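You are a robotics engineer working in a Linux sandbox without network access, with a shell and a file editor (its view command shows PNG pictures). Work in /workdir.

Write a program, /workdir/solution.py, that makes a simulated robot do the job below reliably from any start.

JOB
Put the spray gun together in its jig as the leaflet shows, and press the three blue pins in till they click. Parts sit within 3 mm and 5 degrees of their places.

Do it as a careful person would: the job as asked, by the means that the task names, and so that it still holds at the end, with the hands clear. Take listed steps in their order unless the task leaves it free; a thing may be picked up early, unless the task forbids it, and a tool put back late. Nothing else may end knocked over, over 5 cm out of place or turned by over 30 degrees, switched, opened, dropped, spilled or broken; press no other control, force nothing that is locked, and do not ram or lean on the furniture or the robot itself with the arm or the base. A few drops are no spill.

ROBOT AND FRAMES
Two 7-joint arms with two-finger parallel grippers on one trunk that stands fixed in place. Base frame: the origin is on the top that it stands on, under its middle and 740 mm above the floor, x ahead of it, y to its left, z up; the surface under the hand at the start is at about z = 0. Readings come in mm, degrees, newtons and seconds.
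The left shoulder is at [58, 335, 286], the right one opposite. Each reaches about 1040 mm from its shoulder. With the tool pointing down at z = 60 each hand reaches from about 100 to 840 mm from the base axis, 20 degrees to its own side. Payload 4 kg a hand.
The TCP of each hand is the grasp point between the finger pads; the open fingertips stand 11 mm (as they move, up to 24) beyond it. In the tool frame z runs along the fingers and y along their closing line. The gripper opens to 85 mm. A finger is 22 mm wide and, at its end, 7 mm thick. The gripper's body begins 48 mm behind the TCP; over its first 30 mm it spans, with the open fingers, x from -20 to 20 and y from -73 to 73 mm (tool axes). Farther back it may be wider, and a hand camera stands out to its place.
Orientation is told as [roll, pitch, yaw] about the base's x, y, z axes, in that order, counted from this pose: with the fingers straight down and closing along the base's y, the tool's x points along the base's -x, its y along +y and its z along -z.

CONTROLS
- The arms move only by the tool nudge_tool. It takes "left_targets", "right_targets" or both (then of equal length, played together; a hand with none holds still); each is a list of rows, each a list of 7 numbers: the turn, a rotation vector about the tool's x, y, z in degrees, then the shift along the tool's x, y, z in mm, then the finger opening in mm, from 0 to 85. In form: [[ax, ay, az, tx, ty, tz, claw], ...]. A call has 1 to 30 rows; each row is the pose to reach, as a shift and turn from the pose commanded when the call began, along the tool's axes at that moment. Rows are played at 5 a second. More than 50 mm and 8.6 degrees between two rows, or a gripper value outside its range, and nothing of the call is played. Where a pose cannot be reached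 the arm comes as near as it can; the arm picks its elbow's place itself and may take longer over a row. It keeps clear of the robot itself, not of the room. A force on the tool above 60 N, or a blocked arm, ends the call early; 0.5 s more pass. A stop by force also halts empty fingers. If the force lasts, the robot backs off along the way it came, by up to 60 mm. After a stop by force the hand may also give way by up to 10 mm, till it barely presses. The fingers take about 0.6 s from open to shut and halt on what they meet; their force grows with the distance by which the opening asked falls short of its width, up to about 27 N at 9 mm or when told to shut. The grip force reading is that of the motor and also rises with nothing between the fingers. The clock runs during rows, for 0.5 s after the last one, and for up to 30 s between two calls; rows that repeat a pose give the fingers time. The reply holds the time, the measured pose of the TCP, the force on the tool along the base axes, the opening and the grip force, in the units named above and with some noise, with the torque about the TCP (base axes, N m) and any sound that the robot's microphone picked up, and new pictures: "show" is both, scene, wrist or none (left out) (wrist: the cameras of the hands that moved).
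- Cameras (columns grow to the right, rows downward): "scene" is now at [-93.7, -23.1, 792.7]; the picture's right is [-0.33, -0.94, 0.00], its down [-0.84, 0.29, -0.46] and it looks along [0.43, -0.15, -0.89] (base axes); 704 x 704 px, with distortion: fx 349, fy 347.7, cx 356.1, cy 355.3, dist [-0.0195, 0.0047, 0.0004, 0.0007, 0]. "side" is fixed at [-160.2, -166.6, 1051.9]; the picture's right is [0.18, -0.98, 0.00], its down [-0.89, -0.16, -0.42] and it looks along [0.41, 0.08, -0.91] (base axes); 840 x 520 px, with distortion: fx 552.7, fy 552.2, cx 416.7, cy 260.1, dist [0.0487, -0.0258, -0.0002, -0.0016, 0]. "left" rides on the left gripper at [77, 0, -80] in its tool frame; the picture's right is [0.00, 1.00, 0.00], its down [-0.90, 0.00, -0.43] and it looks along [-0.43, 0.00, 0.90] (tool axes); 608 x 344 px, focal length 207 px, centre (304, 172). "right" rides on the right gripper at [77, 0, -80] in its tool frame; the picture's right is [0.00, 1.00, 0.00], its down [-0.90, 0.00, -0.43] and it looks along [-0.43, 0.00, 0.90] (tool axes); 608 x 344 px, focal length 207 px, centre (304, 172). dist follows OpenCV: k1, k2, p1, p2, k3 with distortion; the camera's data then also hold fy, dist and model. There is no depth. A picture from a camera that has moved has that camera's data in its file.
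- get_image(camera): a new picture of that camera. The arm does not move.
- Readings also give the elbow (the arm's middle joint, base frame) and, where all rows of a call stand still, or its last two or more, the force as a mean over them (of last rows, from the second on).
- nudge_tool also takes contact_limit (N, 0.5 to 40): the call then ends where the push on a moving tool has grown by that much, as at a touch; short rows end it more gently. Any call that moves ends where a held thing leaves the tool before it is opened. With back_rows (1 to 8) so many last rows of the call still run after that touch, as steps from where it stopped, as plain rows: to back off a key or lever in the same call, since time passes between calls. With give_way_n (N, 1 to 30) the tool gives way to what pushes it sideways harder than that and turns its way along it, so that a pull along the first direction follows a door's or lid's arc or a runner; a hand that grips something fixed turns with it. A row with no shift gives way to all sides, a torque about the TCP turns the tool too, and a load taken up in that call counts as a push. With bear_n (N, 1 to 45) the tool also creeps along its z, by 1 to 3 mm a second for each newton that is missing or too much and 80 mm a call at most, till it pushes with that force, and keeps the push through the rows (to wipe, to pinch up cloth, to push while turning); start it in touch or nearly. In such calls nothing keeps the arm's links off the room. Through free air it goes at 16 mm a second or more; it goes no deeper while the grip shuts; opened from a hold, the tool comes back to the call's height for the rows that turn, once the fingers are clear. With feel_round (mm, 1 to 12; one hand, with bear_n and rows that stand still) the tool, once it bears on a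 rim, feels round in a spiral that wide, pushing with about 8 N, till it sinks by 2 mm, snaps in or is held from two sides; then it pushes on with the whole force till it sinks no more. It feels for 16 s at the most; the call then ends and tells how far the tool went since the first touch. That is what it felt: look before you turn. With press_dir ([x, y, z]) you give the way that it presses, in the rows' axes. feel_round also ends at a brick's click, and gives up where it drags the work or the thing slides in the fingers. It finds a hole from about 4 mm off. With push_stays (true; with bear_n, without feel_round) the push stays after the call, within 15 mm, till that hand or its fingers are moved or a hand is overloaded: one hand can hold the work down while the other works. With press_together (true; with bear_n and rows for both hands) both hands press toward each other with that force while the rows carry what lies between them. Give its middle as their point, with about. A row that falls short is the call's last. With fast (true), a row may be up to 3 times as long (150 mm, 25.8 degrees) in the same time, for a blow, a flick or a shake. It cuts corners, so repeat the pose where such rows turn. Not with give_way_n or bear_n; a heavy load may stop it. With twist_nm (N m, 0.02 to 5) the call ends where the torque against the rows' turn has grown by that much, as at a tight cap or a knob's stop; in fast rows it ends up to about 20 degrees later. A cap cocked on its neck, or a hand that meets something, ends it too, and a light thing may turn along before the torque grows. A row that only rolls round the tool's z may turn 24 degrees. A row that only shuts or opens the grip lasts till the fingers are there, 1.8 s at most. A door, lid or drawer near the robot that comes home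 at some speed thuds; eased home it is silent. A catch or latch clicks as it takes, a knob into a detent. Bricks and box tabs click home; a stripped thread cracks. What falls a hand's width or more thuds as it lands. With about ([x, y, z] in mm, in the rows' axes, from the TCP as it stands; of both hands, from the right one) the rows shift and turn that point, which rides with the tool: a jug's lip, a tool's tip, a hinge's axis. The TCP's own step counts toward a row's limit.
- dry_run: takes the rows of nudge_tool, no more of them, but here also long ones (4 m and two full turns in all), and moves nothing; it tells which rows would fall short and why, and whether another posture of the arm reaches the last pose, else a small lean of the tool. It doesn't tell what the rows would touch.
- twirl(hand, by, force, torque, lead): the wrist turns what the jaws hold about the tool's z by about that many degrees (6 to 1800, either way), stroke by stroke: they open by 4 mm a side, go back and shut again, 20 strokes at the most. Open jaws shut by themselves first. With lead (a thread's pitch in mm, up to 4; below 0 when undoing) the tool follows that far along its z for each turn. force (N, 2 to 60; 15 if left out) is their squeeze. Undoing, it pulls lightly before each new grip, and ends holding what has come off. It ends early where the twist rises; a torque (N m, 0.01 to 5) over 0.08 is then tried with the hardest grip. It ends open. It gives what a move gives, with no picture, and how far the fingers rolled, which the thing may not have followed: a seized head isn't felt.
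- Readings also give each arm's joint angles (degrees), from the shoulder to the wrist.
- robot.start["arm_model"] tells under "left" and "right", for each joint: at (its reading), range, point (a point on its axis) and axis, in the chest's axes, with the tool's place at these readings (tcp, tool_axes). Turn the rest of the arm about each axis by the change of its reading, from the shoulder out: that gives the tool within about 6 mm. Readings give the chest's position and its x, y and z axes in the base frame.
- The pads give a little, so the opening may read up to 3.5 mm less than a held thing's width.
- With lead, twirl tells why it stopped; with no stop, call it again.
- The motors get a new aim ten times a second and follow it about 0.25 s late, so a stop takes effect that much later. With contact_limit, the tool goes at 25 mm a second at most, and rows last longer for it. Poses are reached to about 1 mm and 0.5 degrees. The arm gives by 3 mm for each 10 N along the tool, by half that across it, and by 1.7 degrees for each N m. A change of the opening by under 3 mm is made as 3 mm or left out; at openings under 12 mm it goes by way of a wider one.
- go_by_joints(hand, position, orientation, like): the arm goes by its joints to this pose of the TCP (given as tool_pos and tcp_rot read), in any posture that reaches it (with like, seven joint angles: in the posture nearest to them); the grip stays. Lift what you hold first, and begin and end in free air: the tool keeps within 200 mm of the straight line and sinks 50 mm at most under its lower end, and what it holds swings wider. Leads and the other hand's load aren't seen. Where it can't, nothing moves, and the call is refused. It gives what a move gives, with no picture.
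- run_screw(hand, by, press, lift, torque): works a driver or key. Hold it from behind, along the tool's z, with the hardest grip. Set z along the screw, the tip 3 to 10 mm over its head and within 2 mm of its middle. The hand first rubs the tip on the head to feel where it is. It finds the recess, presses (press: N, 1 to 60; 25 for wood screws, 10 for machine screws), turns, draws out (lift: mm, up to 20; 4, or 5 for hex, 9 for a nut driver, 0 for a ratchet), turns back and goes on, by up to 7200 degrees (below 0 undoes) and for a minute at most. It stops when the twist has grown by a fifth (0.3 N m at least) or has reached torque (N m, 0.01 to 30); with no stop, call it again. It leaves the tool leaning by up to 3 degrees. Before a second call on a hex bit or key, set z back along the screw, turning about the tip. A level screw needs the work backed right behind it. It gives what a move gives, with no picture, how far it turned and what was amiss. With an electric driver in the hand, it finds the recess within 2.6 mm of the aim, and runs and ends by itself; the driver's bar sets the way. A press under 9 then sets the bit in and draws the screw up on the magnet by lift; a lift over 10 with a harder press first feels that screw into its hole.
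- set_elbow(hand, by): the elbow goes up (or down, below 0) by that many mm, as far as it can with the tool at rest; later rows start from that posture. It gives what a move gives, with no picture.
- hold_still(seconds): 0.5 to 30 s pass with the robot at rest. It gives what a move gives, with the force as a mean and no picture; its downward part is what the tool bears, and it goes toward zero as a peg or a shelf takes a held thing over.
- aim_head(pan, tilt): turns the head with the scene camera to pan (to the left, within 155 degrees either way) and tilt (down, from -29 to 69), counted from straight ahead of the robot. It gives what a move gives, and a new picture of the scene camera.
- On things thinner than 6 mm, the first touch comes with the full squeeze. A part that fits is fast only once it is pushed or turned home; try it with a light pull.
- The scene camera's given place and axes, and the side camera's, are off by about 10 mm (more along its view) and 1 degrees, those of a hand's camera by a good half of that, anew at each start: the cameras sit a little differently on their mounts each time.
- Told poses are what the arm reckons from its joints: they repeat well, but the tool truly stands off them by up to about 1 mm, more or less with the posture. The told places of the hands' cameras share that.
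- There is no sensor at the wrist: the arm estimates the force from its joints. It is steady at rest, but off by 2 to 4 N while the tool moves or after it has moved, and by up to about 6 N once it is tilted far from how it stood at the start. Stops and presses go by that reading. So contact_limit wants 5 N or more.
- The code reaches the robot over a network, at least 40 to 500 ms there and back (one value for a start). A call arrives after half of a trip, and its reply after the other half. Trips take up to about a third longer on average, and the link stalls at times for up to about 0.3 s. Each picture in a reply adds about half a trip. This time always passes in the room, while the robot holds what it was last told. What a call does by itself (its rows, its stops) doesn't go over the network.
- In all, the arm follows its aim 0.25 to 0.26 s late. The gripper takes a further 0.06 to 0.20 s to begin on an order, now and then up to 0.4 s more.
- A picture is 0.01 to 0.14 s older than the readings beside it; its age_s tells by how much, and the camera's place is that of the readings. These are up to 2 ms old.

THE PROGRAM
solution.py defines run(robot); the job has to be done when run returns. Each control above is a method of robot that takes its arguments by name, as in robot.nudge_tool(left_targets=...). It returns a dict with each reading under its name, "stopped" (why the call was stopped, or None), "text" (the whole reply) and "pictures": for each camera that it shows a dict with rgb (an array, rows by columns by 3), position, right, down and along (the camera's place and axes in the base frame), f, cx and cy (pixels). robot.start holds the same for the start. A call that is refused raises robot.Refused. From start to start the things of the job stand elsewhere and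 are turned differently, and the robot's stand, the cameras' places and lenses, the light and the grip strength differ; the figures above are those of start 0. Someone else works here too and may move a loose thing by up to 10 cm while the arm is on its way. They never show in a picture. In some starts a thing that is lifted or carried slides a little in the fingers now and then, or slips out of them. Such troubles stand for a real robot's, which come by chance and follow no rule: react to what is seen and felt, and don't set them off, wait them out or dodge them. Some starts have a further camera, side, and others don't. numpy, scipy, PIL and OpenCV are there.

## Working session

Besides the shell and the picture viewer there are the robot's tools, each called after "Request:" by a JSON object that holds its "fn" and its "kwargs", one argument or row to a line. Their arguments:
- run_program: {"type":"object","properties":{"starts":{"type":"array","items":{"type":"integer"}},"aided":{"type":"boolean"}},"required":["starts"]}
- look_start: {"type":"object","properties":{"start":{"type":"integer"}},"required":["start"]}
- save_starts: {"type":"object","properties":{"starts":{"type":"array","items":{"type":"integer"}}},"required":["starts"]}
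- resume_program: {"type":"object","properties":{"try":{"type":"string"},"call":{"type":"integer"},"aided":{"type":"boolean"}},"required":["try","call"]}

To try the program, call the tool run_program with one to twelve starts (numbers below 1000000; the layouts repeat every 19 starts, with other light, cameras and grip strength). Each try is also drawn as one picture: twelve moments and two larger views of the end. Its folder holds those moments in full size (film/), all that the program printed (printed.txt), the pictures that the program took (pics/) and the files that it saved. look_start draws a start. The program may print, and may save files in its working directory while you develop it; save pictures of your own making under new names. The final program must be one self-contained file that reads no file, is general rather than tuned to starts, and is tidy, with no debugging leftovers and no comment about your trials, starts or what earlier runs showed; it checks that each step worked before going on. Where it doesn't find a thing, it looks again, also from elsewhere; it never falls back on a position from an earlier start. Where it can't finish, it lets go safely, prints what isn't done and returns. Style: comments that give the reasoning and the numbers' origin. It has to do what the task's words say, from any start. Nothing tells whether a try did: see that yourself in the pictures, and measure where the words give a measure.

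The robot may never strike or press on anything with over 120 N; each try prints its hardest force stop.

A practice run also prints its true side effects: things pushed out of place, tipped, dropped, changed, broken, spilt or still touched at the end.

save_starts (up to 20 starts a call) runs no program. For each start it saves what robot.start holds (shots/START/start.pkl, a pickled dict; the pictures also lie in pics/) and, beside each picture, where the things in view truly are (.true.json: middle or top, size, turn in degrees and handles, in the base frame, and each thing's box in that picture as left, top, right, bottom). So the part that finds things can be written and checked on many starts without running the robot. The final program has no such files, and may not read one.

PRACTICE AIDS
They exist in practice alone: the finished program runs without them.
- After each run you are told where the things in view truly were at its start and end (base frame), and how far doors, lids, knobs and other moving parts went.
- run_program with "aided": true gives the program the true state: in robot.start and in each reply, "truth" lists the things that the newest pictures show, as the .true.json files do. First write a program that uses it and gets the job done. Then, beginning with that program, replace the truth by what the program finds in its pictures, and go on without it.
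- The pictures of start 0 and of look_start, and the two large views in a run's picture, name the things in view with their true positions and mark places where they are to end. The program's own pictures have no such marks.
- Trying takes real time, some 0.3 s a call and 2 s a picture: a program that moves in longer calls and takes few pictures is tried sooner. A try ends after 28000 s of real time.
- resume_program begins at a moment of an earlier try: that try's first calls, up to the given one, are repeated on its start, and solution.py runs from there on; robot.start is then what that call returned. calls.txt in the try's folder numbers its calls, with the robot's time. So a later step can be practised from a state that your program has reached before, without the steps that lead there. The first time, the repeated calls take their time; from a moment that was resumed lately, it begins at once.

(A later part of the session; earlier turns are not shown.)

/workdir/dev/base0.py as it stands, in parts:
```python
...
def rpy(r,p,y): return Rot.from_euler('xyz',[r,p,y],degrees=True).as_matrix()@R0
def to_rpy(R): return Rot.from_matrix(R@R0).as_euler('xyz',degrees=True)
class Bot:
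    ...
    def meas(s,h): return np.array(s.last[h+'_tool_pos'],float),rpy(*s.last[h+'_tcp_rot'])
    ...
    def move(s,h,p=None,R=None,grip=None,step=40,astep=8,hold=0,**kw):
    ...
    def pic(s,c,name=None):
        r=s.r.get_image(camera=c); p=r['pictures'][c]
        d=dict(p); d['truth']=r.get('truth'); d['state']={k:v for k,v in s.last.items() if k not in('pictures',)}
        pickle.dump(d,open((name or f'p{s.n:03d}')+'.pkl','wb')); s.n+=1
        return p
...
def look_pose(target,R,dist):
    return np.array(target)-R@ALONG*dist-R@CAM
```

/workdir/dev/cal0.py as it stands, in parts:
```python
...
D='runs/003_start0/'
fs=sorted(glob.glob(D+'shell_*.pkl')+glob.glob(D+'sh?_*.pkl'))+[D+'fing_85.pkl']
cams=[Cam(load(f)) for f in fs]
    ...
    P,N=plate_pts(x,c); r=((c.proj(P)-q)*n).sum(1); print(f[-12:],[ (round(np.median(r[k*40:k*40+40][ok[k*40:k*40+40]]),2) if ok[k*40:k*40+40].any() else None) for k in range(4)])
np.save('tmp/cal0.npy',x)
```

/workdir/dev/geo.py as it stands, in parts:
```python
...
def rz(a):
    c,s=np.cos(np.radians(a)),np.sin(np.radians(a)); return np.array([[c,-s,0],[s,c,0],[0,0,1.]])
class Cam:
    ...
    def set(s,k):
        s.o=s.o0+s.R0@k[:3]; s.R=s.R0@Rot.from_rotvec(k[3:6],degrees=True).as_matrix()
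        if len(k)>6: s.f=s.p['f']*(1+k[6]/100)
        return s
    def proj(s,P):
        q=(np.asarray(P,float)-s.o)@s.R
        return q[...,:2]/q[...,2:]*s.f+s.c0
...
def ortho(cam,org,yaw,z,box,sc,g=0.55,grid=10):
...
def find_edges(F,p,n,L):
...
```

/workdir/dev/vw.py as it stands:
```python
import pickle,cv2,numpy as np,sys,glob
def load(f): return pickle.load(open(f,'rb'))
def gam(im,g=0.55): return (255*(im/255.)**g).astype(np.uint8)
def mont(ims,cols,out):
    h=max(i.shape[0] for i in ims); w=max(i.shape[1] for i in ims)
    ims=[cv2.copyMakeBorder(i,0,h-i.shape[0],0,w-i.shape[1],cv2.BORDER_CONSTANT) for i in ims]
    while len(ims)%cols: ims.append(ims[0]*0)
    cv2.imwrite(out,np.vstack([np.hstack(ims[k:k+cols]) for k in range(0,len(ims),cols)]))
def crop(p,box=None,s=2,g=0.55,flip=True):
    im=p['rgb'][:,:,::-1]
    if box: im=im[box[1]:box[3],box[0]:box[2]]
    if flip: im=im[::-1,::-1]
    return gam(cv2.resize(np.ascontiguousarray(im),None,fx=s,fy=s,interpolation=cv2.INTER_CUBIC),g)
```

View /workdir/tmp/a.png

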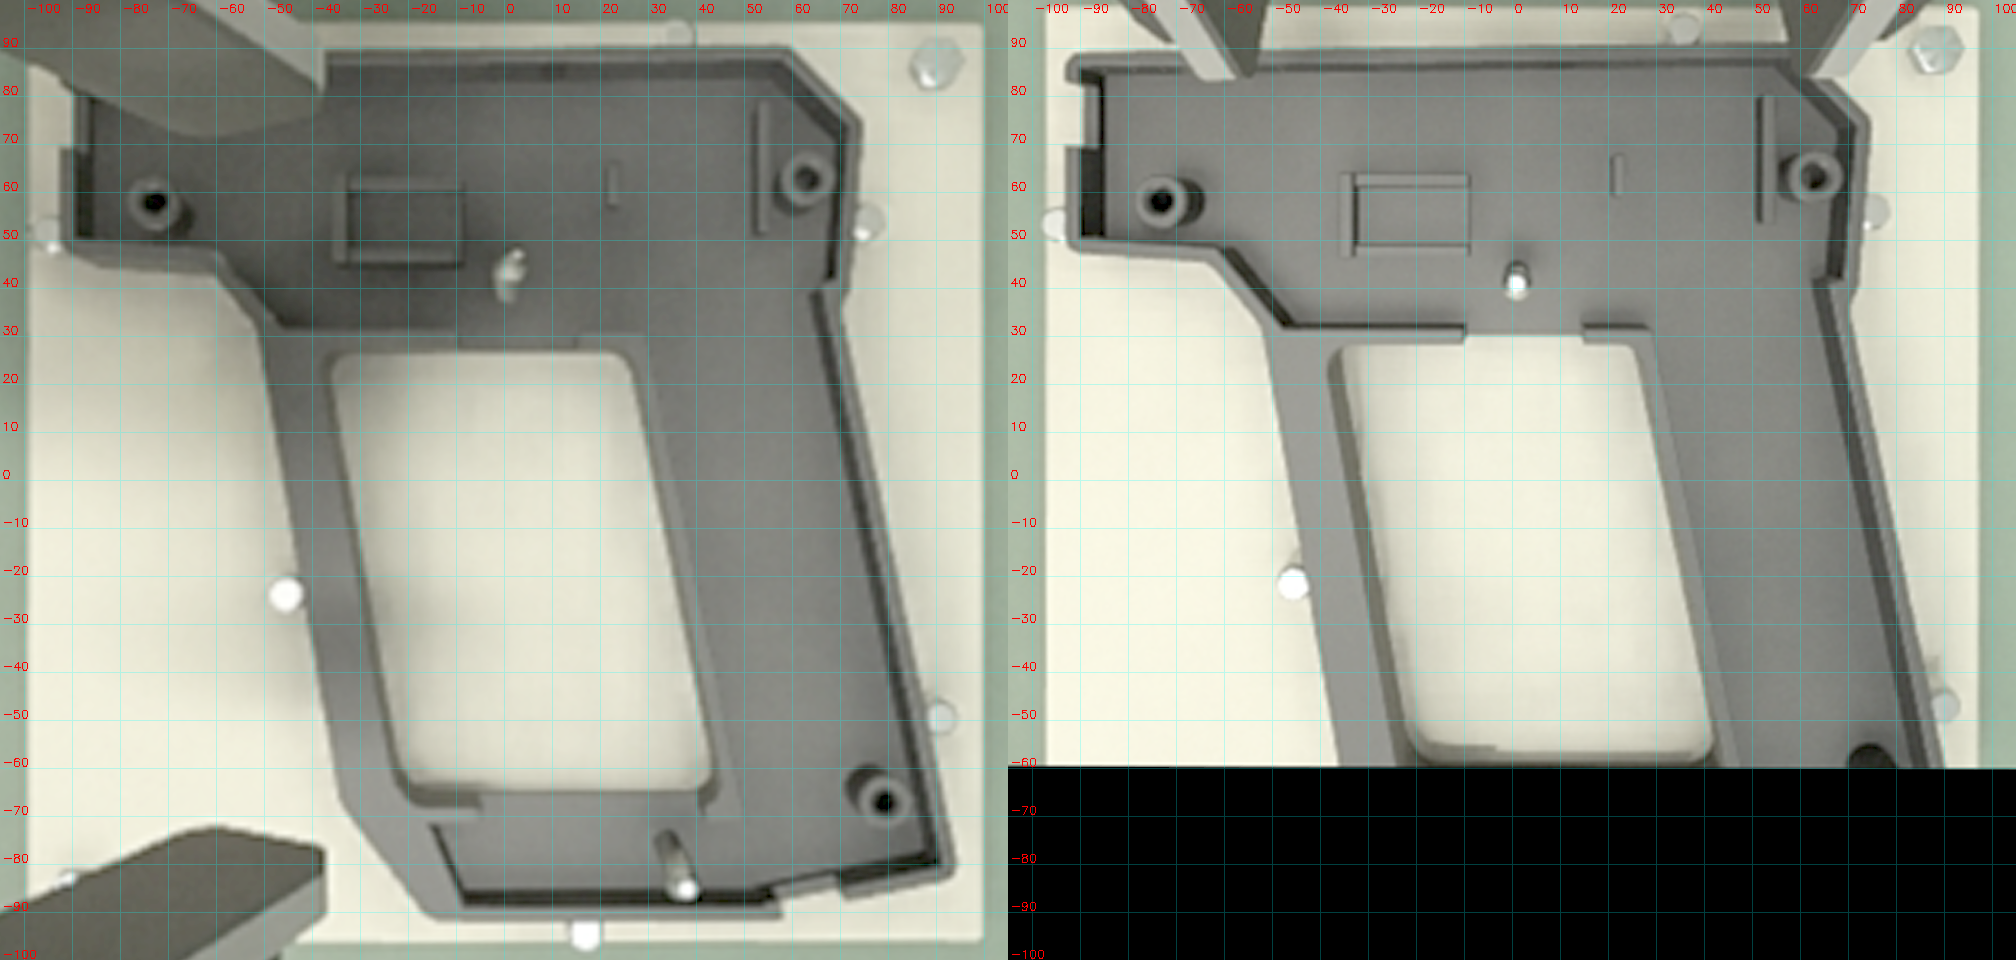

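View /workdir/tmp/b.png

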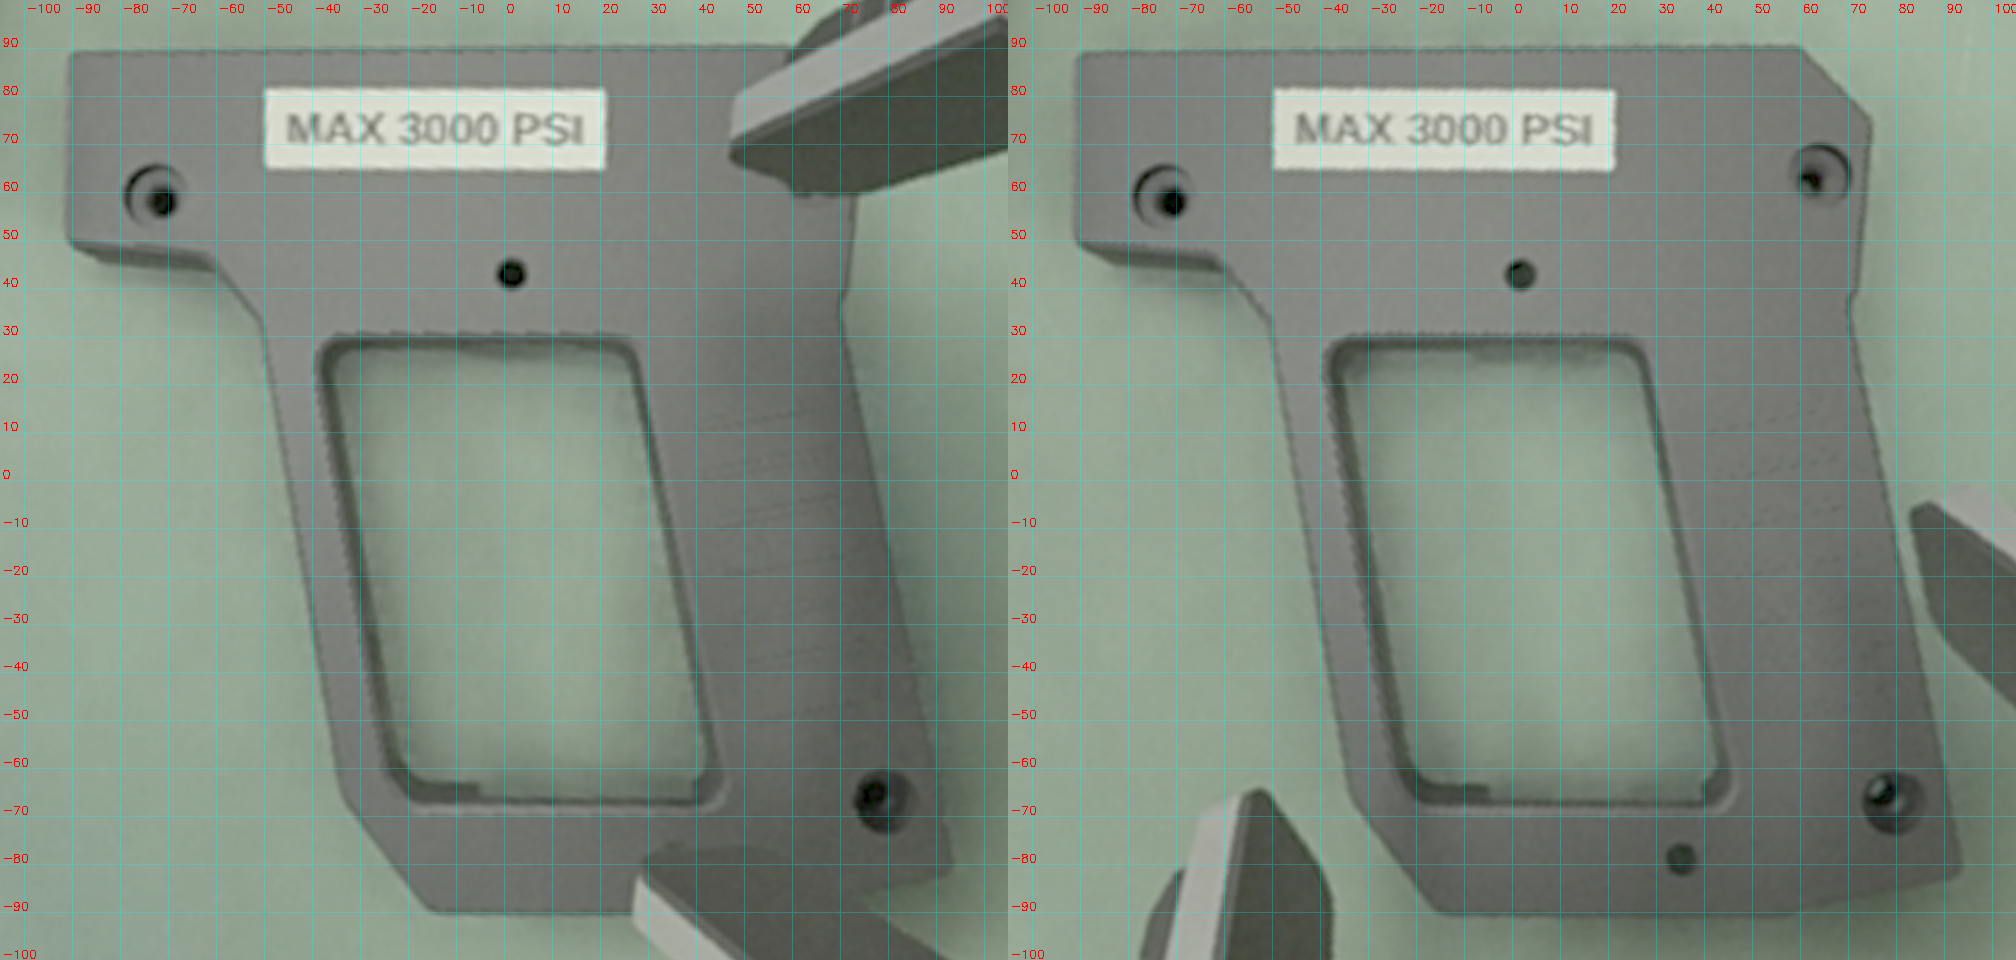

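```bash
cd /workdir; python3 -c "
import sys,glob,os; sys.path.insert(0,'dev')
from geo import *
D='runs/003_start0/'
L=[load(f)['state'] for f in glob.glob(D+'*.pkl')]
L.sort(key=lambda s:s['time_s'])
for s in L[6:]:
    h='right' if s['time_s']<93 else 'left'
    print(h[0],s[h+'_tool_pos'],s[h+'_tcp_rot'],s[h+'_joint angles'],s[h+'_elbow'],s.get(h+\" joints allow a turn about the tool's z of\"))
for s in L[:7]: print(s['right_finger_gap'],s['right_grasp_force'])
" | awk 'NR<12 || NR>20'
```

```text
r [398.4, -199.3, 109.6] [0.0, 25.0, 0.0] [-11.6, 48.5, -45.8, 94.9, 21.4, 72.6, 139.4] [364.0, -400.0, 568.0] [360.0, -80.0]
r [359.0, -199.3, 116.5] [0.0, -0.1, -0.1] [-11.3, 27.5, -46.3, 123.4, 30.7, 40.9, 124.3] [245.1, -375.0, 661.2] [360.0, -100.0]
r [360.9, -202.5, 116.9] [0.0, 0.1, 45.2] [-19.7, 33.3, -59.2, 122.9, 40.7, 46.4, 159.7] [271.0, -414.0, 640.0] [360.0, -50.0]
r [364.5, -204.6, 116.7] [0.2, 0.1, 90.0] [-27.2, 65.5, -95.6, 122.2, 66.1, 81.7, 175.5] [393.2, -514.8, 465.9] [360.0, 0.0]
r [363.2, -165.1, 110.1] [-0.1, 25.0, 90.3] [2.2, 62.6, -77.7, 107.4, 61.1, 95.9, 168.3] [431.1, -326.0, 485.0] [360.0, -10.0]
r [361.3, -196.2, 116.4] [0.1, 0.2, -45.1] [-20.9, 36.4, -63.8, 122.5, 44.5, 49.0, 64.5] [286.1, -425.9, 627.9] [360.0, -140.0]
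r [364.2, -193.9, 116.3] [-0.1, -0.1, -89.9] [-13.9, 30.6, -51.7, 121.9, 35.3, 43.8, 29.4] [262.0, -388.1, 649.9] [320.0, -180.0]
r [363.7, -233.5, 110.4] [-0.1, 25.1, -90.0] [-52.3, 43.8, -67.6, 128.9, 29.8, 31.1, 57.6] [228.0, -563.0, 593.0] [320.0, -160.0]
r [359.8, -198.7, 116.7] [0.1, 0.1, -0.1] [-25.8, 45.8, -76.8, 122.7, 54.4, 59.0, 98.7] [322.9, -468.9, 583.0] [360.0, -100.0]
r [454.9, -150.6, 59.4] [-0.2, 25.2, 0.0] [-11.3, 70.9, -67.4, 80.5, 44.3, 85.4, 122.7] [445.9, -415.9, 429.1] [360.0, -60.0]
r [436.7, -150.4, 71.3] [-0.1, 0.1, 0.0] [-14.1, 55.2, -66.6, 108.9, 59.9, 60.5, 100.8] [390.1, -422.1, 531.1] [360.0, -80.0]
r [376.5, -170.4, 71.2] [-0.3, -0.1, -0.2] [-16.0, 50.2, -67.1, 120.7, 60.7, 54.6, 93.1] [365.0, -427.0, 560.1] [360.0, -90.0]
r [394.5, -260.0, 60.4] [0.0, 24.8, 0.0] [-27.7, 64.9, -66.7, 100.0, 44.6, 78.0, 125.5] [391.0, -514.0, 470.0] [360.0, -70.0]
r [376.4, -260.6, 71.3] [-0.2, 0.0, 0.1] [-32.8, 49.5, -69.7, 126.2, 62.7, 53.6, 103.4] [320.1, -509.0, 564.0] [360.0, -80.0]
r [297.8, -448.6, 94.6] [0.2, 24.9, 0.0] [-61.9, 61.8, -76.7, 114.9, 50.5, 85.6, 138.9] [224.2, -658.8, 490.1] [360.0, -60.0]
r [258.3, -447.9, 101.9] [-0.1, 0.1, 0.0] [-85.8, 53.8, -93.0, 139.8, 62.8, 65.1, 131.1] [73.0, -665.9, 540.1] [360.0, -70.0]
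r [261.9, -444.1, 101.4] [-0.2, -0.2, -60.0] [-84.6, 41.1, -81.7, 139.7, 57.7, 50.7, 80.5] [75.0, -602.1, 607.0] [360.0, -130.0]
r [281.4, -477.7, 95.4] [0.3, 25.1, -59.7] [-86.3, 61.8, -76.6, 114.8, 42.1, 73.4, 108.4] [73.1, -698.2, 490.0] [360.0, -100.0]
r [261.4, -452.8, 101.2] [-0.2, -0.1, 59.9] [-78.4, 78.9, -113.0, 139.4, 65.5, 95.7, 175.4] [128.9, -736.0, 373.0] [360.0, -10.0]
r [180.0, -141.7, 51.4] [-0.3, -0.1, 0.0] [17.4, 37.5, -56.1, 144.9, 70.2, 32.7, 45.9] [303.2, -263.0, 623.0] [240.0, -140.0]
r [170.9, -124.8, 51.9] [0.2, -0.2, 59.8] [15.7, 45.0, -67.0, 143.3, 73.1, 42.7, 97.8] [345.0, -259.1, 586.9] [360.0, -90.0]
r [179.0, -111.5, 39.3] [0.1, 25.2, 60.2] [21.2, 61.3, -63.7, 118.0, 47.9, 67.8, 125.2] [405.1, -206.0, 493.2] [360.0, -80.0]
r [152.4, -125.1, 52.0] [-0.3, 0.1, 120.2] [17.0, 56.3, -80.1, 144.8, 76.3, 57.8, 145.4] [394.0, -238.8, 525.1] [360.0, -30.0]
l [357.1, 221.1, 45.0] [-0.1, 24.8, 0.0] [-11.2, 50.1, -39.3, 106.7, 23.2, 58.0, 140.1] [372.9, 399.0, 559.0] [80.0, -360.0]
l [338.4, 221.0, 56.5] [-0.2, -0.1, 0.1] [-2.3, 31.0, -31.0, 132.2, 38.2, 25.2, 119.6] [273.0, 345.0, 648.1] [90.0, -360.0]
l [330.5, 206.6, 56.2] [0.0, -0.2, -59.8] [-9.5, 36.1, -46.2, 132.2, 52.8, 32.1, 161.1] [300.1, 377.1, 629.0] [30.0, -360.0]
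l [330.4, 235.4, 56.5] [-0.1, 0.0, 59.9] [7.8, 27.1, -14.6, 134.8, 19.9, 19.9, 80.5] [249.0, 310.0, 661.2] [150.0, -350.0]
l [534.6, 132.0, 54.6] [0.0, 25.1, 0.0] [4.5, 65.1, -34.0, 59.0, 19.6, 85.5, 147.3] [440.1, 307.1, 465.9] [40.0, -360.0]
l [518.5, 132.1, 67.2] [0.1, 0.0, 0.0] [4.4, 46.2, -31.2, 93.0, 29.6, 49.3, 132.5] [361.0, 313.1, 579.9] [70.0, -360.0]
l [507.6, 132.0, 70.2] [-0.2, -15.0, 0.3] [14.9, 36.9, -18.9, 110.5, 43.4, 27.1, 113.0] [303.9, 270.9, 622.8] [80.0, -360.0]
l [509.4, 115.6, 66.6] [0.1, 0.1, -60.1] [-4.1, 54.4, -53.0, 93.0, 49.6, 58.9, 175.2] [398.2, 362.0, 535.0] [10.0, -360.0]
l [509.5, 148.6, 67.3] [0.2, 0.0, 59.9] [6.3, 43.3, -24.8, 96.2, 23.6, 46.0, 78.3] [344.9, 303.9, 593.8] [130.0, -320.0]
l [504.9, 54.6, 94.1] [0.0, 25.2, 0.0] [9.3, 64.6, -43.3, 56.9, 22.7, 89.4, 136.4] [435.1, 276.0, 470.0] [50.0, -350.0]
l [465.9, 55.3, 101.4] [-0.2, 0.0, 0.1] [9.7, 44.5, -40.4, 93.4, 33.6, 54.8, 118.0] [349.1, 287.1, 589.0] [80.0, -360.0]
l [467.4, 58.7, 101.0] [0.1, 0.0, -45.0] [4.1, 48.9, -51.3, 93.3, 43.1, 59.5, 156.1] [373.0, 315.1, 566.0] [30.0, -360.0]
l [360.8, 29.2, 35.8] [0.1, 24.8, 0.1] [10.9, 59.3, -43.5, 88.6, 22.0, 63.4, 122.9] [414.1, 268.9, 504.9] [80.0, -360.0]
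l [344.6, 28.6, 47.4] [-0.1, 0.1, 0.1] [23.9, 41.7, -33.2, 111.1, 36.2, 38.0, 100.0] [316.1, 224.0, 602.0] [100.0, -360.0]
l [329.9, 9.9, 47.3] [0.0, 0.2, -79.9] [16.8, 49.9, -52.0, 109.7, 53.3, 48.8, 162.1] [367.1, 245.0, 560.9] [30.0, -360.0]
59.9 0.1
40.0 0.1
20.0 0.1
10.0 0.1
0.0 20.5
85.1 0.0
85.1 0.0
```

```bash
cd /workdir; cat > dev/bundle.py <<'EOF'
import sys,glob; sys.path.insert(0,'dev')
from geo import *
from scipy.sparse import lil_matrix
np.set_printoptions(suppress=True,linewidth=200)
D='runs/003_start0/'
fs=sorted(glob.glob(D+'shell_*.pkl')+glob.glob(D+'sh?_*.pkl'))+[D+'fing_85.pkl']
cams=[Cam(load(f)) for f in fs]; x0=np.load('tmp/cal0.npy')
# segments: a,b (outward normal on the right of a->b), z0,z1, kind
S=[((-92.5,68),(-92.5,49),6,20),((-90,48),(-64,45.2),6,20),((-60.5,43.2),(-53,34.3),6,20),((-51.6,30),(-34.9,-65),6,20),((-33,-69),(-17.5,-89),6,20),
((-13,-91),(54,-91),6,20),((73,-87),(92,-83),6,20),((93.3,-79),(70.6,32),6,20),((71.7,41),(74.3,72),6,20),((73,76),(61,88.5),6,20),((56,90.5),(-90,88),6,20),
((-33,28.5),(-12,28.5),6,20),((27,21),(43,-59),6,20),((-8,-67.5),(-17,-67.5),6,20),((-23.6,-60),(-38.3,21),6,20),
((-8,28.5),(13,28.5),6,9.5),((36,-67.5),(-3,-67.5),6,9.5)]
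PL=[((-100,-102.7),(100,-102.7),0,6),((106.7,-98),(106.7,98),0,6),((100,102.7),(-100,102.7),0,6),((-106.7,98),(-106.7,-98),0,6)]
ALL=S+PL; nS=len(S)
idx=[];tt=[]
for i,(a,b,z0,z1) in enumerate(ALL):
    n=max(3,int(np.hypot(*np.subtract(a,b))/4)); idx+=[i]*n; tt+=list(np.linspace(0,1,n))
idx=np.array(idx);tt=np.array(tt)
A=np.array([s[0] for s in ALL],float);B=np.array([s[1] for s in ALL],float); d=(B-A)/np.linalg.norm(B-A,axis=1)[:,None]; NN=np.c_[d[:,1],-d[:,0]]
G=rz(x0[2]); O=np.r_[x0[:2],0]
nv=len(cams); ng=2*len(ALL)+4
def pts(g,cam):
    off=g[:2*len(ALL)].reshape(-1,2); ztop,zfl,bias,bias2=g[-4:]
    P=A[idx]+(B-A)[idx]*tt[:,None]+NN[idx]*(off[idx,0]*(1-tt)+off[idx,1]*tt)[:,None]
    z0=np.array([s[2] for s in ALL],float); z1=np.array([{20:20+ztop,9.5:9.5+zfl,6:6}[s[3]] for s in ALL])
    P=np.c_[P,z1[idx]]@G.T+O; N=np.c_[NN[idx],0*tt]@G.T
    face=((cam.o-P)*N).sum(1)>0; P[face,2]=z0[idx][face]
    return P,N,face
def nrm(cam,P,N):
    T=np.cross([0,0,1],N); p=cam.proj(P); t=cam.proj(P+T*.1)-p; t/=np.linalg.norm(t,axis=1)[:,None]
    n=np.stack([-t[:,1],t[:,0]],1); s=np.sign(((cam.proj(P+N*.1)-p)*n).sum(1)); return p,n*s[:,None]
x=np.r_[np.zeros(ng),x0[5:11],np.zeros(6*nv)]
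def setc(x,k): return cams[k].set(x[ng:ng+6]+x[ng+6+6*k:ng+12+6*k])
def samp(c,q): return cv2.remap(c.rgb,*q.astype(np.float32).T[:,:,None],cv2.INTER_LINEAR)[:,0].astype(float)
for L in (4,2.5,1.5,1.5):
    obs=[]
    for k in range(nv):
        c=setc(x,k); P,N,face=pts(x[:ng],c); p,n=nrm(c,P,N)
        F=c.rgb[...,0].astype(np.float32)
        q,w=find_edges(F,p,n,L); q2,w2=find_edges(-F,p,n,L); pl=idx>=nS; q[pl]=q2[pl]; w[pl]=w2[pl]
        out=samp(c,q+n*3); ins=samp(c,q-n*3)
        ok=(w>40)&np.where(pl,(out[:,1]>out[:,0]*1.15)&(ins[:,0]>ins[:,1]*.95)&(ins[:,0]>90)&~face,(out[:,0]>out[:,1]*.93)&(ins[:,0]<.55*out[:,0])&(out[:,0]>80))
        obs.append((ok,q,n))
    def res(x):
        r=[]
        for k,(ok,q,n) in enumerate(obs):
            c=setc(x,k); P,N,_=pts(x[:ng],c); r.append(((((c.proj(P)-q)*n).sum(1)+np.where(idx<nS,x[ng-2],x[ng-1]))[ok])/.25)
        r.append((x[ng+6:].reshape(-1,6)/[.3,.3,.3,.08,.08,.08]).ravel()); r.append(x[:ng]/3)
        return np.concatenate(r)
    m=len(res(x)); J=lil_matrix((m,len(x)),dtype=int); a=0
    for k,(ok,q,n) in enumerate(obs):
        b=a+ok.sum(); J[a:b,:ng+6]=1; J[a:b,ng+6+6*k:ng+12+6*k]=1; a=b
    for j in range(6*nv): J[a+j,ng+6+j]=1
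    for j in range(ng): J[a+6*nv+j,j]=1
    for it in range(2):
        from scipy.optimize._numdiff import approx_derivative
        r=res(x); Jm=approx_derivative(res,x,method='2-point',abs_step=1e-4,sparsity=J).toarray()
        w=np.ones(m); w[:a]=1/(1+(r[:a]/2)**2)
        x=x-np.linalg.solve(Jm.T@(Jm*w[:,None]),Jm.T@(w*r))
    print(L,a,np.median(abs(res(x)[:a]))*.25,x[ng-4:ng+6].round(2))
off=x[:2*len(ALL)].reshape(-1,2)
for i in range(len(ALL)): print((A[i]+NN[i]*off[i,0]).round(2),(B[i]+NN[i]*off[i,1]).round(2),ALL[i][2:])
print(x[ng+6:].reshape(-1,6).std(0).round(2))
pickle.dump(dict(corr={f:x[ng:ng+6]+x[ng+6+6*k:ng+12+6*k] for k,f in enumerate(fs)},mean=x[ng:ng+6],O=O,yaw=x0[2],A=A+NN*off[:,:1],B=B+NN*off[:,1:]),open('tmp/bundle.pkl','wb'))
EOF
time python3 dev/bundle.py
```

```text
4 5980 0.0962784607076631 [ 0.02 -0.11 -0.98 -0.86  0.93  1.39  4.74 -0.22 -0.07  0.3 ]
2.5 5943 0.09620451848464395 [-0.09 -0.19 -0.97 -0.89  0.94  1.31  5.   -0.22 -0.09  0.3 ]
1.5 5778 0.08626348999925798 [ 0.12 -0.13 -1.08 -0.98  0.94  1.43  4.6  -0.22 -0.08  0.3 ]
1.5 5723 0.08081498552790178 [ 0.2  -0.4  -1.2  -1.08  0.94  1.5   4.39 -0.21 -0.08  0.32]
[-93.51  68.  ] [-93.64  49.  ] (6, 20)
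[-90.14  46.66] [-64.07  44.56] (6, 20)
[-61.48  42.38] [-54.08  33.39] (6, 20)
[-52.39  29.86] [-35.53 -65.11] (6, 20)
[-33.69 -69.53] [-18.34 -89.65] (6, 20)
[-13.   -92.64] [ 54.   -92.61] (6, 20)
[ 73.24 -88.13] [ 92.24 -84.12] (6, 20)
[ 95.38 -78.57] [72.05 32.3 ] (6, 20)
[73.35 40.86] [75.89 71.87] (6, 20)
[74.3  77.24] [62.08 89.53] (6, 20)
[55.97 91.99] [-90.03  89.89] (6, 20)
[-33.    27.59] [-12.    27.58] (6, 20)
[27.59 21.12] [ 44.07 -58.79] (6, 20)
[ -8.   -65.19] [-17.  -64.6] (6, 20)
[-23.04 -59.9 ] [-37.24  21.19] (6, 20)
[-8.   27.64] [13.   27.67] (6, 9.5)
[ 36.   -67.13] [ -3.   -66.93] (6, 9.5)
[-100.   -103.59] [ 100.   -103.47] (0, 6)
[107.78 -98.  ] [107.73  98.  ] (0, 6)
[100.   103.54] [-100.    103.33] (0, 6)
[-107.21   98.  ] [-107.12  -98.  ] (0, 6)
[0.24 0.2  0.36 0.08 0.06 0.04]
real	0m3.333s
user	0m4.035s
sys	0m0.163s
```

```bash
cd /workdir; sed -i 's/np.where(idx<nS,x\[ng-2\],x\[ng-1\])/0/; s/z0=np.array(\[s\[2\] for s in ALL\],float);/z0=np.array([s[2]+(bias if s[2]==6 else 0) for s in ALL],float);/' dev/bundle.py; python3 dev/bundle.py
python3 -c "
import sys; sys.path.insert(0,'dev')
from geo import *
D='runs/003_start0/'
b=pickle.load(open('tmp/bundle.pkl','rb'))
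ims=[]
for f,z,box in (('sh1_00',9.5,(-45,65,30,95)),('sh1_01',9.5,(-45,65,30,95)),('sh4_00',9.5,(-20,90,-100,-35)),('sh3_01',9.5,(-20,90,-100,-35))):
    c=Cam(load(D+f+'.pkl'),b['corr'][D+f+'.pkl'])
    ims.append(ortho(c,b['O'],b['yaw'],z,box,8.5,0.5,5))
    print((c.o-b['O'])@rz(b['yaw']))
mont(ims,2,'tmp/a.png')
"
```

```text
4 5980 0.08680792274448774 [ 0.4   0.38  2.12  0.    0.9   1.55  4.33 -0.23 -0.03  0.29]
2.5 5908 0.0704316523932382 [ 0.44  0.69  2.54  0.    0.94  1.56  4.25 -0.31 -0.05  0.32]
1.5 5842 0.06833823288256387 [ 0.46  0.68  2.55  0.    0.95  1.56  4.24 -0.31 -0.05  0.31]
1.5 5846 0.0682289256936448 [ 0.45  0.68  2.54  0.    0.96  1.55  4.25 -0.31 -0.05  0.31]
[-92.7  68. ] [-92.5  49. ] (6, 20)
[-90.07  47.33] [-64.   45.2] (6, 20)
[-60.8   42.95] [-53.38  33.98] (6, 20)
[-51.49  30.02] [-34.63 -64.95] (6, 20)
[-32.88 -68.91] [-17.53 -89.03] (6, 20)
[-13.   -91.54] [ 54.   -91.52] (6, 20)
[ 73.01 -87.04] [ 92. -83.] (6, 20)
[ 94.38 -78.78] [71.   32.08] (6, 20)
[72.21 40.96] [74.71 71.97] (6, 20)
[73.54 76.52] [61.35 88.83] (6, 20)
[55.99 91.12] [-90.02  89.02] (6, 20)
[-33.    28.26] [-12.    28.32] (6, 20)
[28.26 21.25] [ 44.69 -58.66] (6, 20)
[ -8.  -65.4] [-17.   -64.09] (6, 20)
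[-23.58 -60.  ] [-37.91  21.07] (6, 20)
[-8.   28.36] [13.   28.37] (6, 9.5)
[ 36.   -67.62] [ -3.   -67.55] (6, 9.5)
[-100.   -102.62] [ 100.   -102.43] (0, 6)
[106.83 -98.  ] [106.7  98. ] (0, 6)
[100.   102.86] [-100.    102.61] (0, 6)
[-106.51   98.  ] [-106.43  -98.  ] (0, 6)
[0.14 0.18 0.12 0.04 0.03 0.03]
[  1.48160958  54.99236504 161.21906914]
[  1.9108371   -1.27958387 148.68475057]
[  2.18513659 -70.06795851 161.07593371]
[  52.04279452 -127.0564483   148.2925283 ]
```

View /workdir/tmp/a.png

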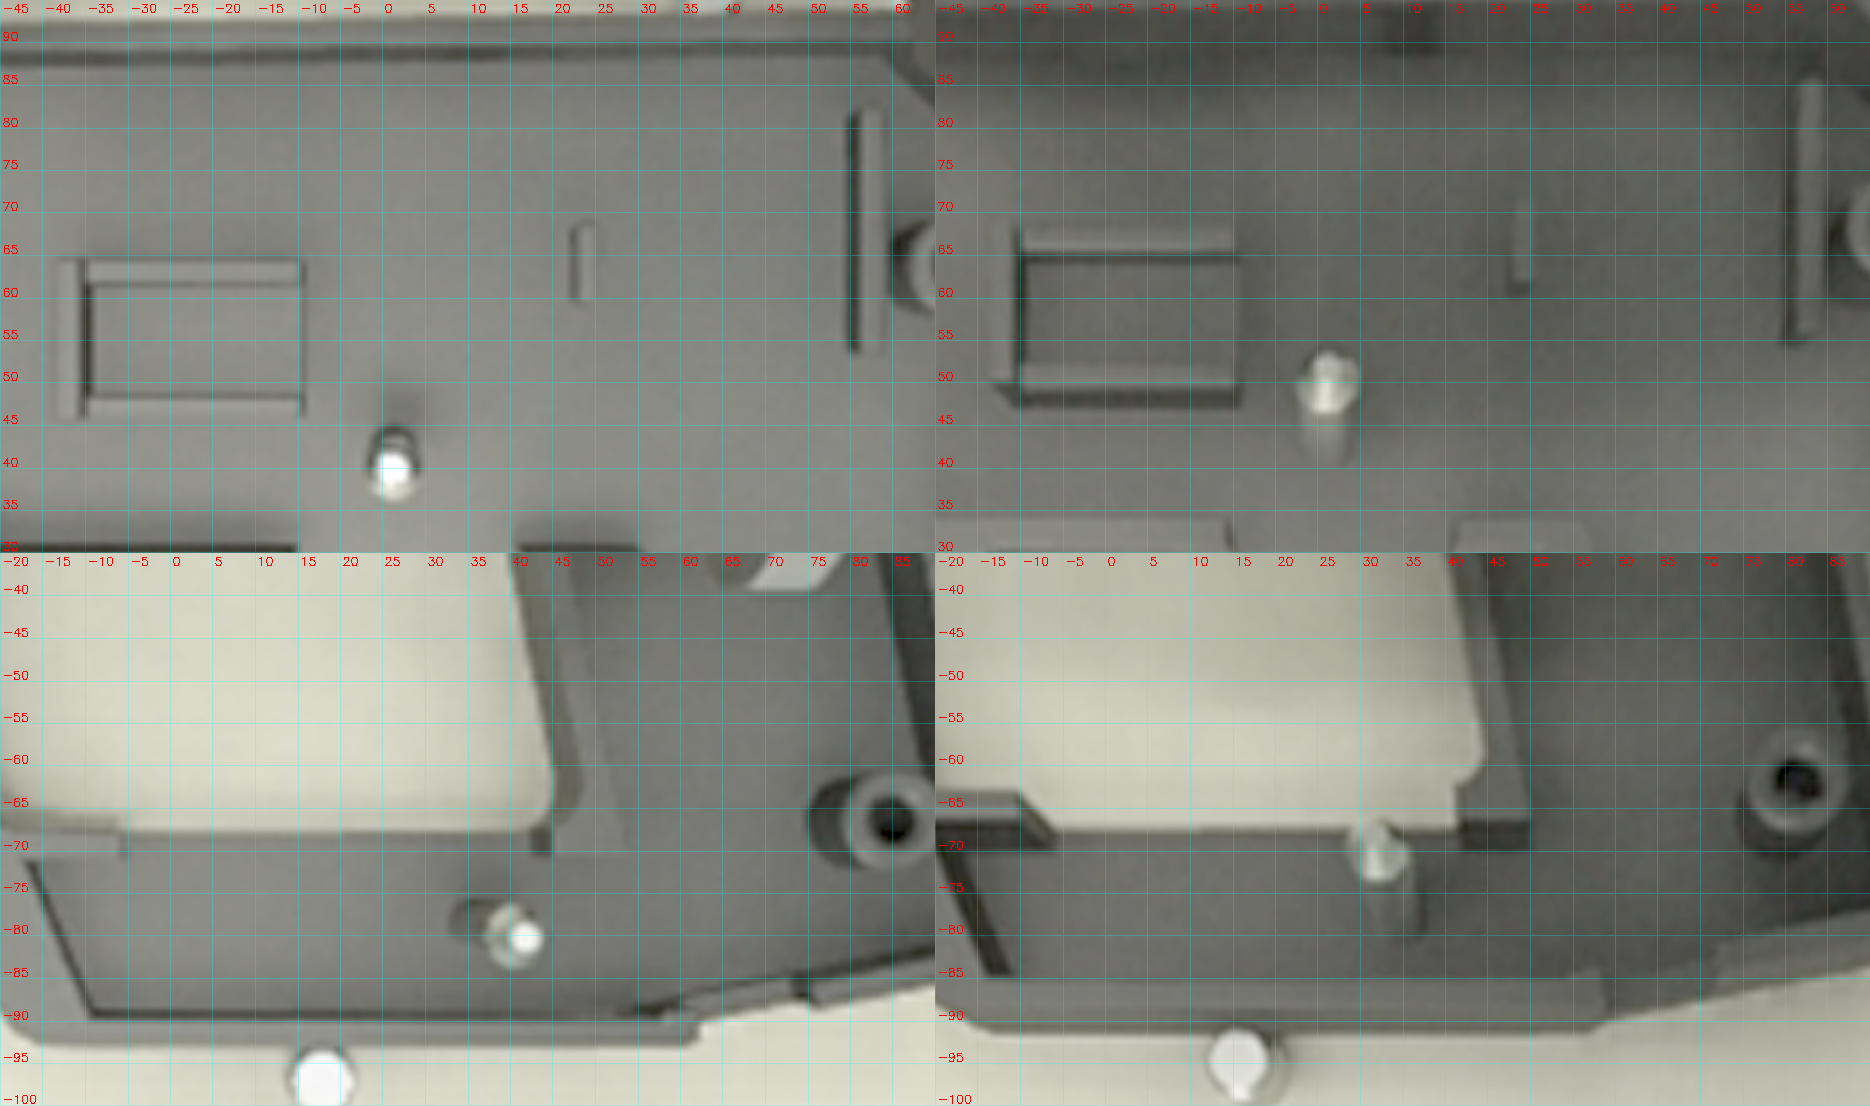

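```bash
cd /workdir; python3 -c "
import sys; sys.path.insert(0,'dev')
from geo import *
np.set_printoptions(suppress=True,precision=2,linewidth=150)
for s in (0,16):
  d=load(f'shots/{s}/start.pkl')
  for h in('left','right'):
    m=d['arm_model'][h]; R=np.eye(3); t=np.zeros(3); out=[]
    for a,p,q in zip(m['axis'],m['point'],m['at']):
        out.append(np.r_[R@a,R@p+t])
        r=Rot.from_rotvec(np.array(a)*-q,degrees=True).as_matrix()
        t=t+R@(p-r@p); R=R@r
    print(h); print(np.array(out)); print(R@m['tcp']+t); print(R@np.array(m['tool_axes']).T)
"
```

```text
left
[[   0.      0.     -1.     60.    330.   -128.3 ]
 [  -0.      1.      0.     59.98  335.42    0.  ]
 [   0.      0.      1.     60.01  341.69  210.46]
 [  -0.      1.     -0.     60.01  335.32  420.82]
 [  -0.     -0.      1.     60.    328.94  629.23]
 [  -0.      1.      0.     60.06  328.78  735.14]
 [  -0.     -0.      1.     60.04  328.64  902.54]]
[  60.    328.66 1044.64]
[[-1.  0. -0.]
 [-0. -1. -0.]
 [-0. -0.  1.]]
right
[[   0.      0.      1.     60.   -330.   -128.3 ]
 [  -0.      1.      0.     60.03 -335.38    0.  ]
 [  -0.     -0.     -1.     60.   -341.78  210.37]
 [  -0.      1.     -0.     59.99 -335.39  420.8 ]
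 [   0.     -0.     -1.     60.04 -329.    629.31]
 [  -0.      1.     -0.     60.01 -328.83  735.18]
 [   0.     -0.     -1.     59.96 -328.61  902.58]]
[  59.96 -328.56 1044.68]
[[-1.  0. -0.]
 [-0. -1.  0.]
 [-0.  0.  1.]]
left
[[   0.      0.     -1.     60.    330.   -128.3 ]
 [   0.      1.      0.     60.02  335.39    0.  ]
 [   0.     -0.      1.     59.98  341.76  210.39]
 [   0.      1.     -0.     60.02  335.35  420.77]
 [  -0.      0.      1.     60.04  329.03  629.17]
 [  -0.      1.     -0.     59.97  328.88  735.08]
 [   0.      0.      1.     60.01  328.67  902.58]]
[  60.03  328.67 1044.59]
[[-1.  0.  0.]
 [-0. -1.  0.]
 [ 0.  0.  1.]]
right
[[   0.      0.      1.     60.   -330.   -128.3 ]
 [  -0.      1.      0.     60.05 -335.38    0.  ]
 [  -0.     -0.     -1.     60.01 -341.7   210.42]
 [  -0.      1.     -0.     60.09 -335.26  420.81]
 [   0.     -0.     -1.     60.03 -328.92  629.22]
 [   0.      1.     -0.     60.01 -328.71  735.12]
 [   0.     -0.     -1.     59.98 -328.55  902.62]]
[  59.9  -328.53 1044.62]
[[-1. -0. -0.]
 [ 0. -1.  0.]
 [-0.  0.  1.]]
```

```bash
cd /workdir; cat > dev/kin0.py <<'EOF'
L1,L2,L3=420.8,314.3,309.5
SH={'left':np.array([60,330,285.8]),'right':np.array([60,-330,285.8])}
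SG={'left':np.array([-1,1,1,1,1,1,1.]),'right':np.array([1,1,-1,1,-1,1,-1.])}
LO=np.array([-175,-126,-175,2,-175,-117,-175.]);HI=np.array([175,126,175,145,175,117,175.])
def zyz(M,sg):
    b=sg*np.arccos(np.clip(M[:,2,2],-1,1))
    return np.arctan2(sg*M[:,1,2],sg*M[:,0,2]),b,np.arctan2(sg*M[:,2,1],-sg*M[:,2,0])
def postures(h,p,R,sw=np.arange(-90,91,10.)):
    S=SH[h]; W=p-R[:,2]*L3; d=np.linalg.norm(W-S)
    c=(d*d-L1*L1-L2*L2)/(2*L1*L2)
    if abs(c)>=1: return np.zeros((0,7)),np.zeros((0,3)),np.zeros(0)
    q4=np.arccos(c); u=(W-S)/d; up=np.array([0,0,1.])-u*u[2]; up/=np.linalg.norm(up); sd=np.cross(u,up)
    a=(L1*L1-L2*L2+d*d)/(2*d); r=np.sqrt(L1*L1-a*a); f=np.radians(sw)[:,None]
    E=S+u*a+r*(np.cos(f)*up+np.sin(f)*sd)
    z3=(E-S)/L1; z4=(W-E)/L2; y=np.cross(z3,z4); y/=np.linalg.norm(y,axis=1)[:,None]
    R3=np.stack([np.cross(y,z3),y,z3],2); R4=np.stack([np.cross(y,z4),y,z4],2)
    M=R4.transpose(0,2,1)@(R*[-1,-1,1])
    Q=np.vstack([np.stack([*zyz(R3,s1),np.full(len(sw),q4),*zyz(M,s2)],1) for s1 in(1,-1) for s2 in(1,-1)])
    Q=np.degrees(Q)*SG[h]; E=np.tile(E,(4,1)); SW=np.tile(sw,4)
    ok=((Q>LO+4)&(Q<HI-2)).all(1)
    return Q[ok],E[ok],SW[ok]
def joints(b,h,p,R,like=None):
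    Q,E,SW=postures(h,np.array(p,float),R); q0=np.array(b.last[h+'_joint angles'])
    if like is None:
        cost=np.abs(Q-q0).sum(1)*.2+np.abs(SW)+3*np.maximum(np.abs(Q[:,[0,2,4,6]])-150,0).sum(1)
        like=Q[cost.argmin()]
    t=b.last['time_s']
    try: b.last=b.r.go_by_joints(hand=h,position=[float(v) for v in p],orientation=[float(v) for v in to_rpy(R)],like=[float(v) for v in like])
    except b.r.Refused as e:
        print('REFUSED',h,np.round(p),to_rpy(R).round(),like.round(),e); return False
    b.cmd[h]=(np.array(p,float),R)
    print(h,'J dt %.1f'%(b.last['time_s']-t),'dq',np.abs(like-q0).max().round(),'err',(np.array(b.last[h+'_tool_pos'])-p).round(1),Rot.from_matrix(b.meas(h)[1]@R.T).as_rotvec(degrees=True).round(1),'like',like.round(),'dev',(np.array(b.last[h+'_joint angles'])-like).round(),b.last['stopped'])
    return True
EOF
cat dev/base0.py dev/kin0.py > solution.py; cat >> solution.py <<'EOF'
def run(robot):
    np.set_printoptions(suppress=True,linewidth=200)
    b=Bot(robot)
    def ring(h,name,c,dist,views):
        for k,(pitch,yaw) in enumerate(views):
            R=rpy(0,pitch,yaw); p=look_pose(c,R,dist)
            if k==0: joints(b,h,p+[0,0,80],R); b.move(h,p,R)
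            else: b.move(h,p,R,hold=1)
            b.pic(h,f'{name}_{k:02d}')
        b.move(h,b.cmd[h][0]+[0,0,100])
    joints(b,'left',[250,620,300],rpy(0,0,45)); print(b.last['text'])
    joints(b,'right',[250,-620,300],rpy(0,0,-45))
    for k,(pan,tilt) in enumerate([(0,60),(40,55),(-40,55),(0,30)]):
        r=robot.aim_head(pan=pan,tilt=tilt); pickle.dump(dict(r['pictures']['scene'],truth=r.get('truth')),open(f'scene_{k}.pkl','wb'))
    b.pic('side','side')
    V=[(25,0),(0,0),(0,70),(20,70),(0,130),(0,40),(0,-50)]
    ring('right','trig',[322,221,10],140,[(15,60),(0,60),(0,0),(0,-50),(0,30),(0,100)])
    ring('right','trighub',[270,221,10],135,[(20,60),(0,60),(0,0),(0,120)])
    ring('right','spring',[495,132,25],135,[(10,50),(0,50),(-15,50),(0,-10),(0,110)])
    ring('right','valve',[471,55,10],190,[(15,45),(0,45),(0,0),(0,110)])
    ring('right','vblock',[540,0,10],140,[(15,20),(0,20),(0,-30)])
    ring('right','vout',[550,130,10],135,[(5,40),(0,0)])
    ring('right','vin',[385,-25,10],135,[(25,20),(0,80)])
    ring('right','pin',[326,29,6],135,V)
    # the stand
    for k,(p,R) in enumerate([([250,-150,180],rpy(0,-20,150)),([330,0,200],rpy(0,-30,180)),([100,-200,250],rpy(0,-20,110))]):
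        if joints(b,'right',p,R): b.pic('right',f'stand_{k}')
    joints(b,'right',[250,-620,300],rpy(0,0,-45))
    joints(b,'left',[364,-100,200],rpy(0,0,-45))
    ring('left','lshell',[364,-199,25],190,[(0,-45),(0,0),(0,-110)])
    # settle test
    p,R=b.cmd['left']; p=p-[0,0,50]
    for k in range(3):
        p=p+[7,3,-5]; b.move('left',p,R)
        for j in range(3):
            pm,Rm=b.meas('left'); pc,Rc=b.cmd['left']
            b.move('left',pc+(p-pm),R@Rm.T@Rc)
            print('   err',(b.meas('left')[0]-p).round(2),Rot.from_matrix(b.meas('left')[1]@R.T).as_rotvec(degrees=True).round(2))
        b.last=robot.hold_still(seconds=1); print('   still',(b.meas('left')[0]-p).round(2))
EOF
```

```text
(no output)
```

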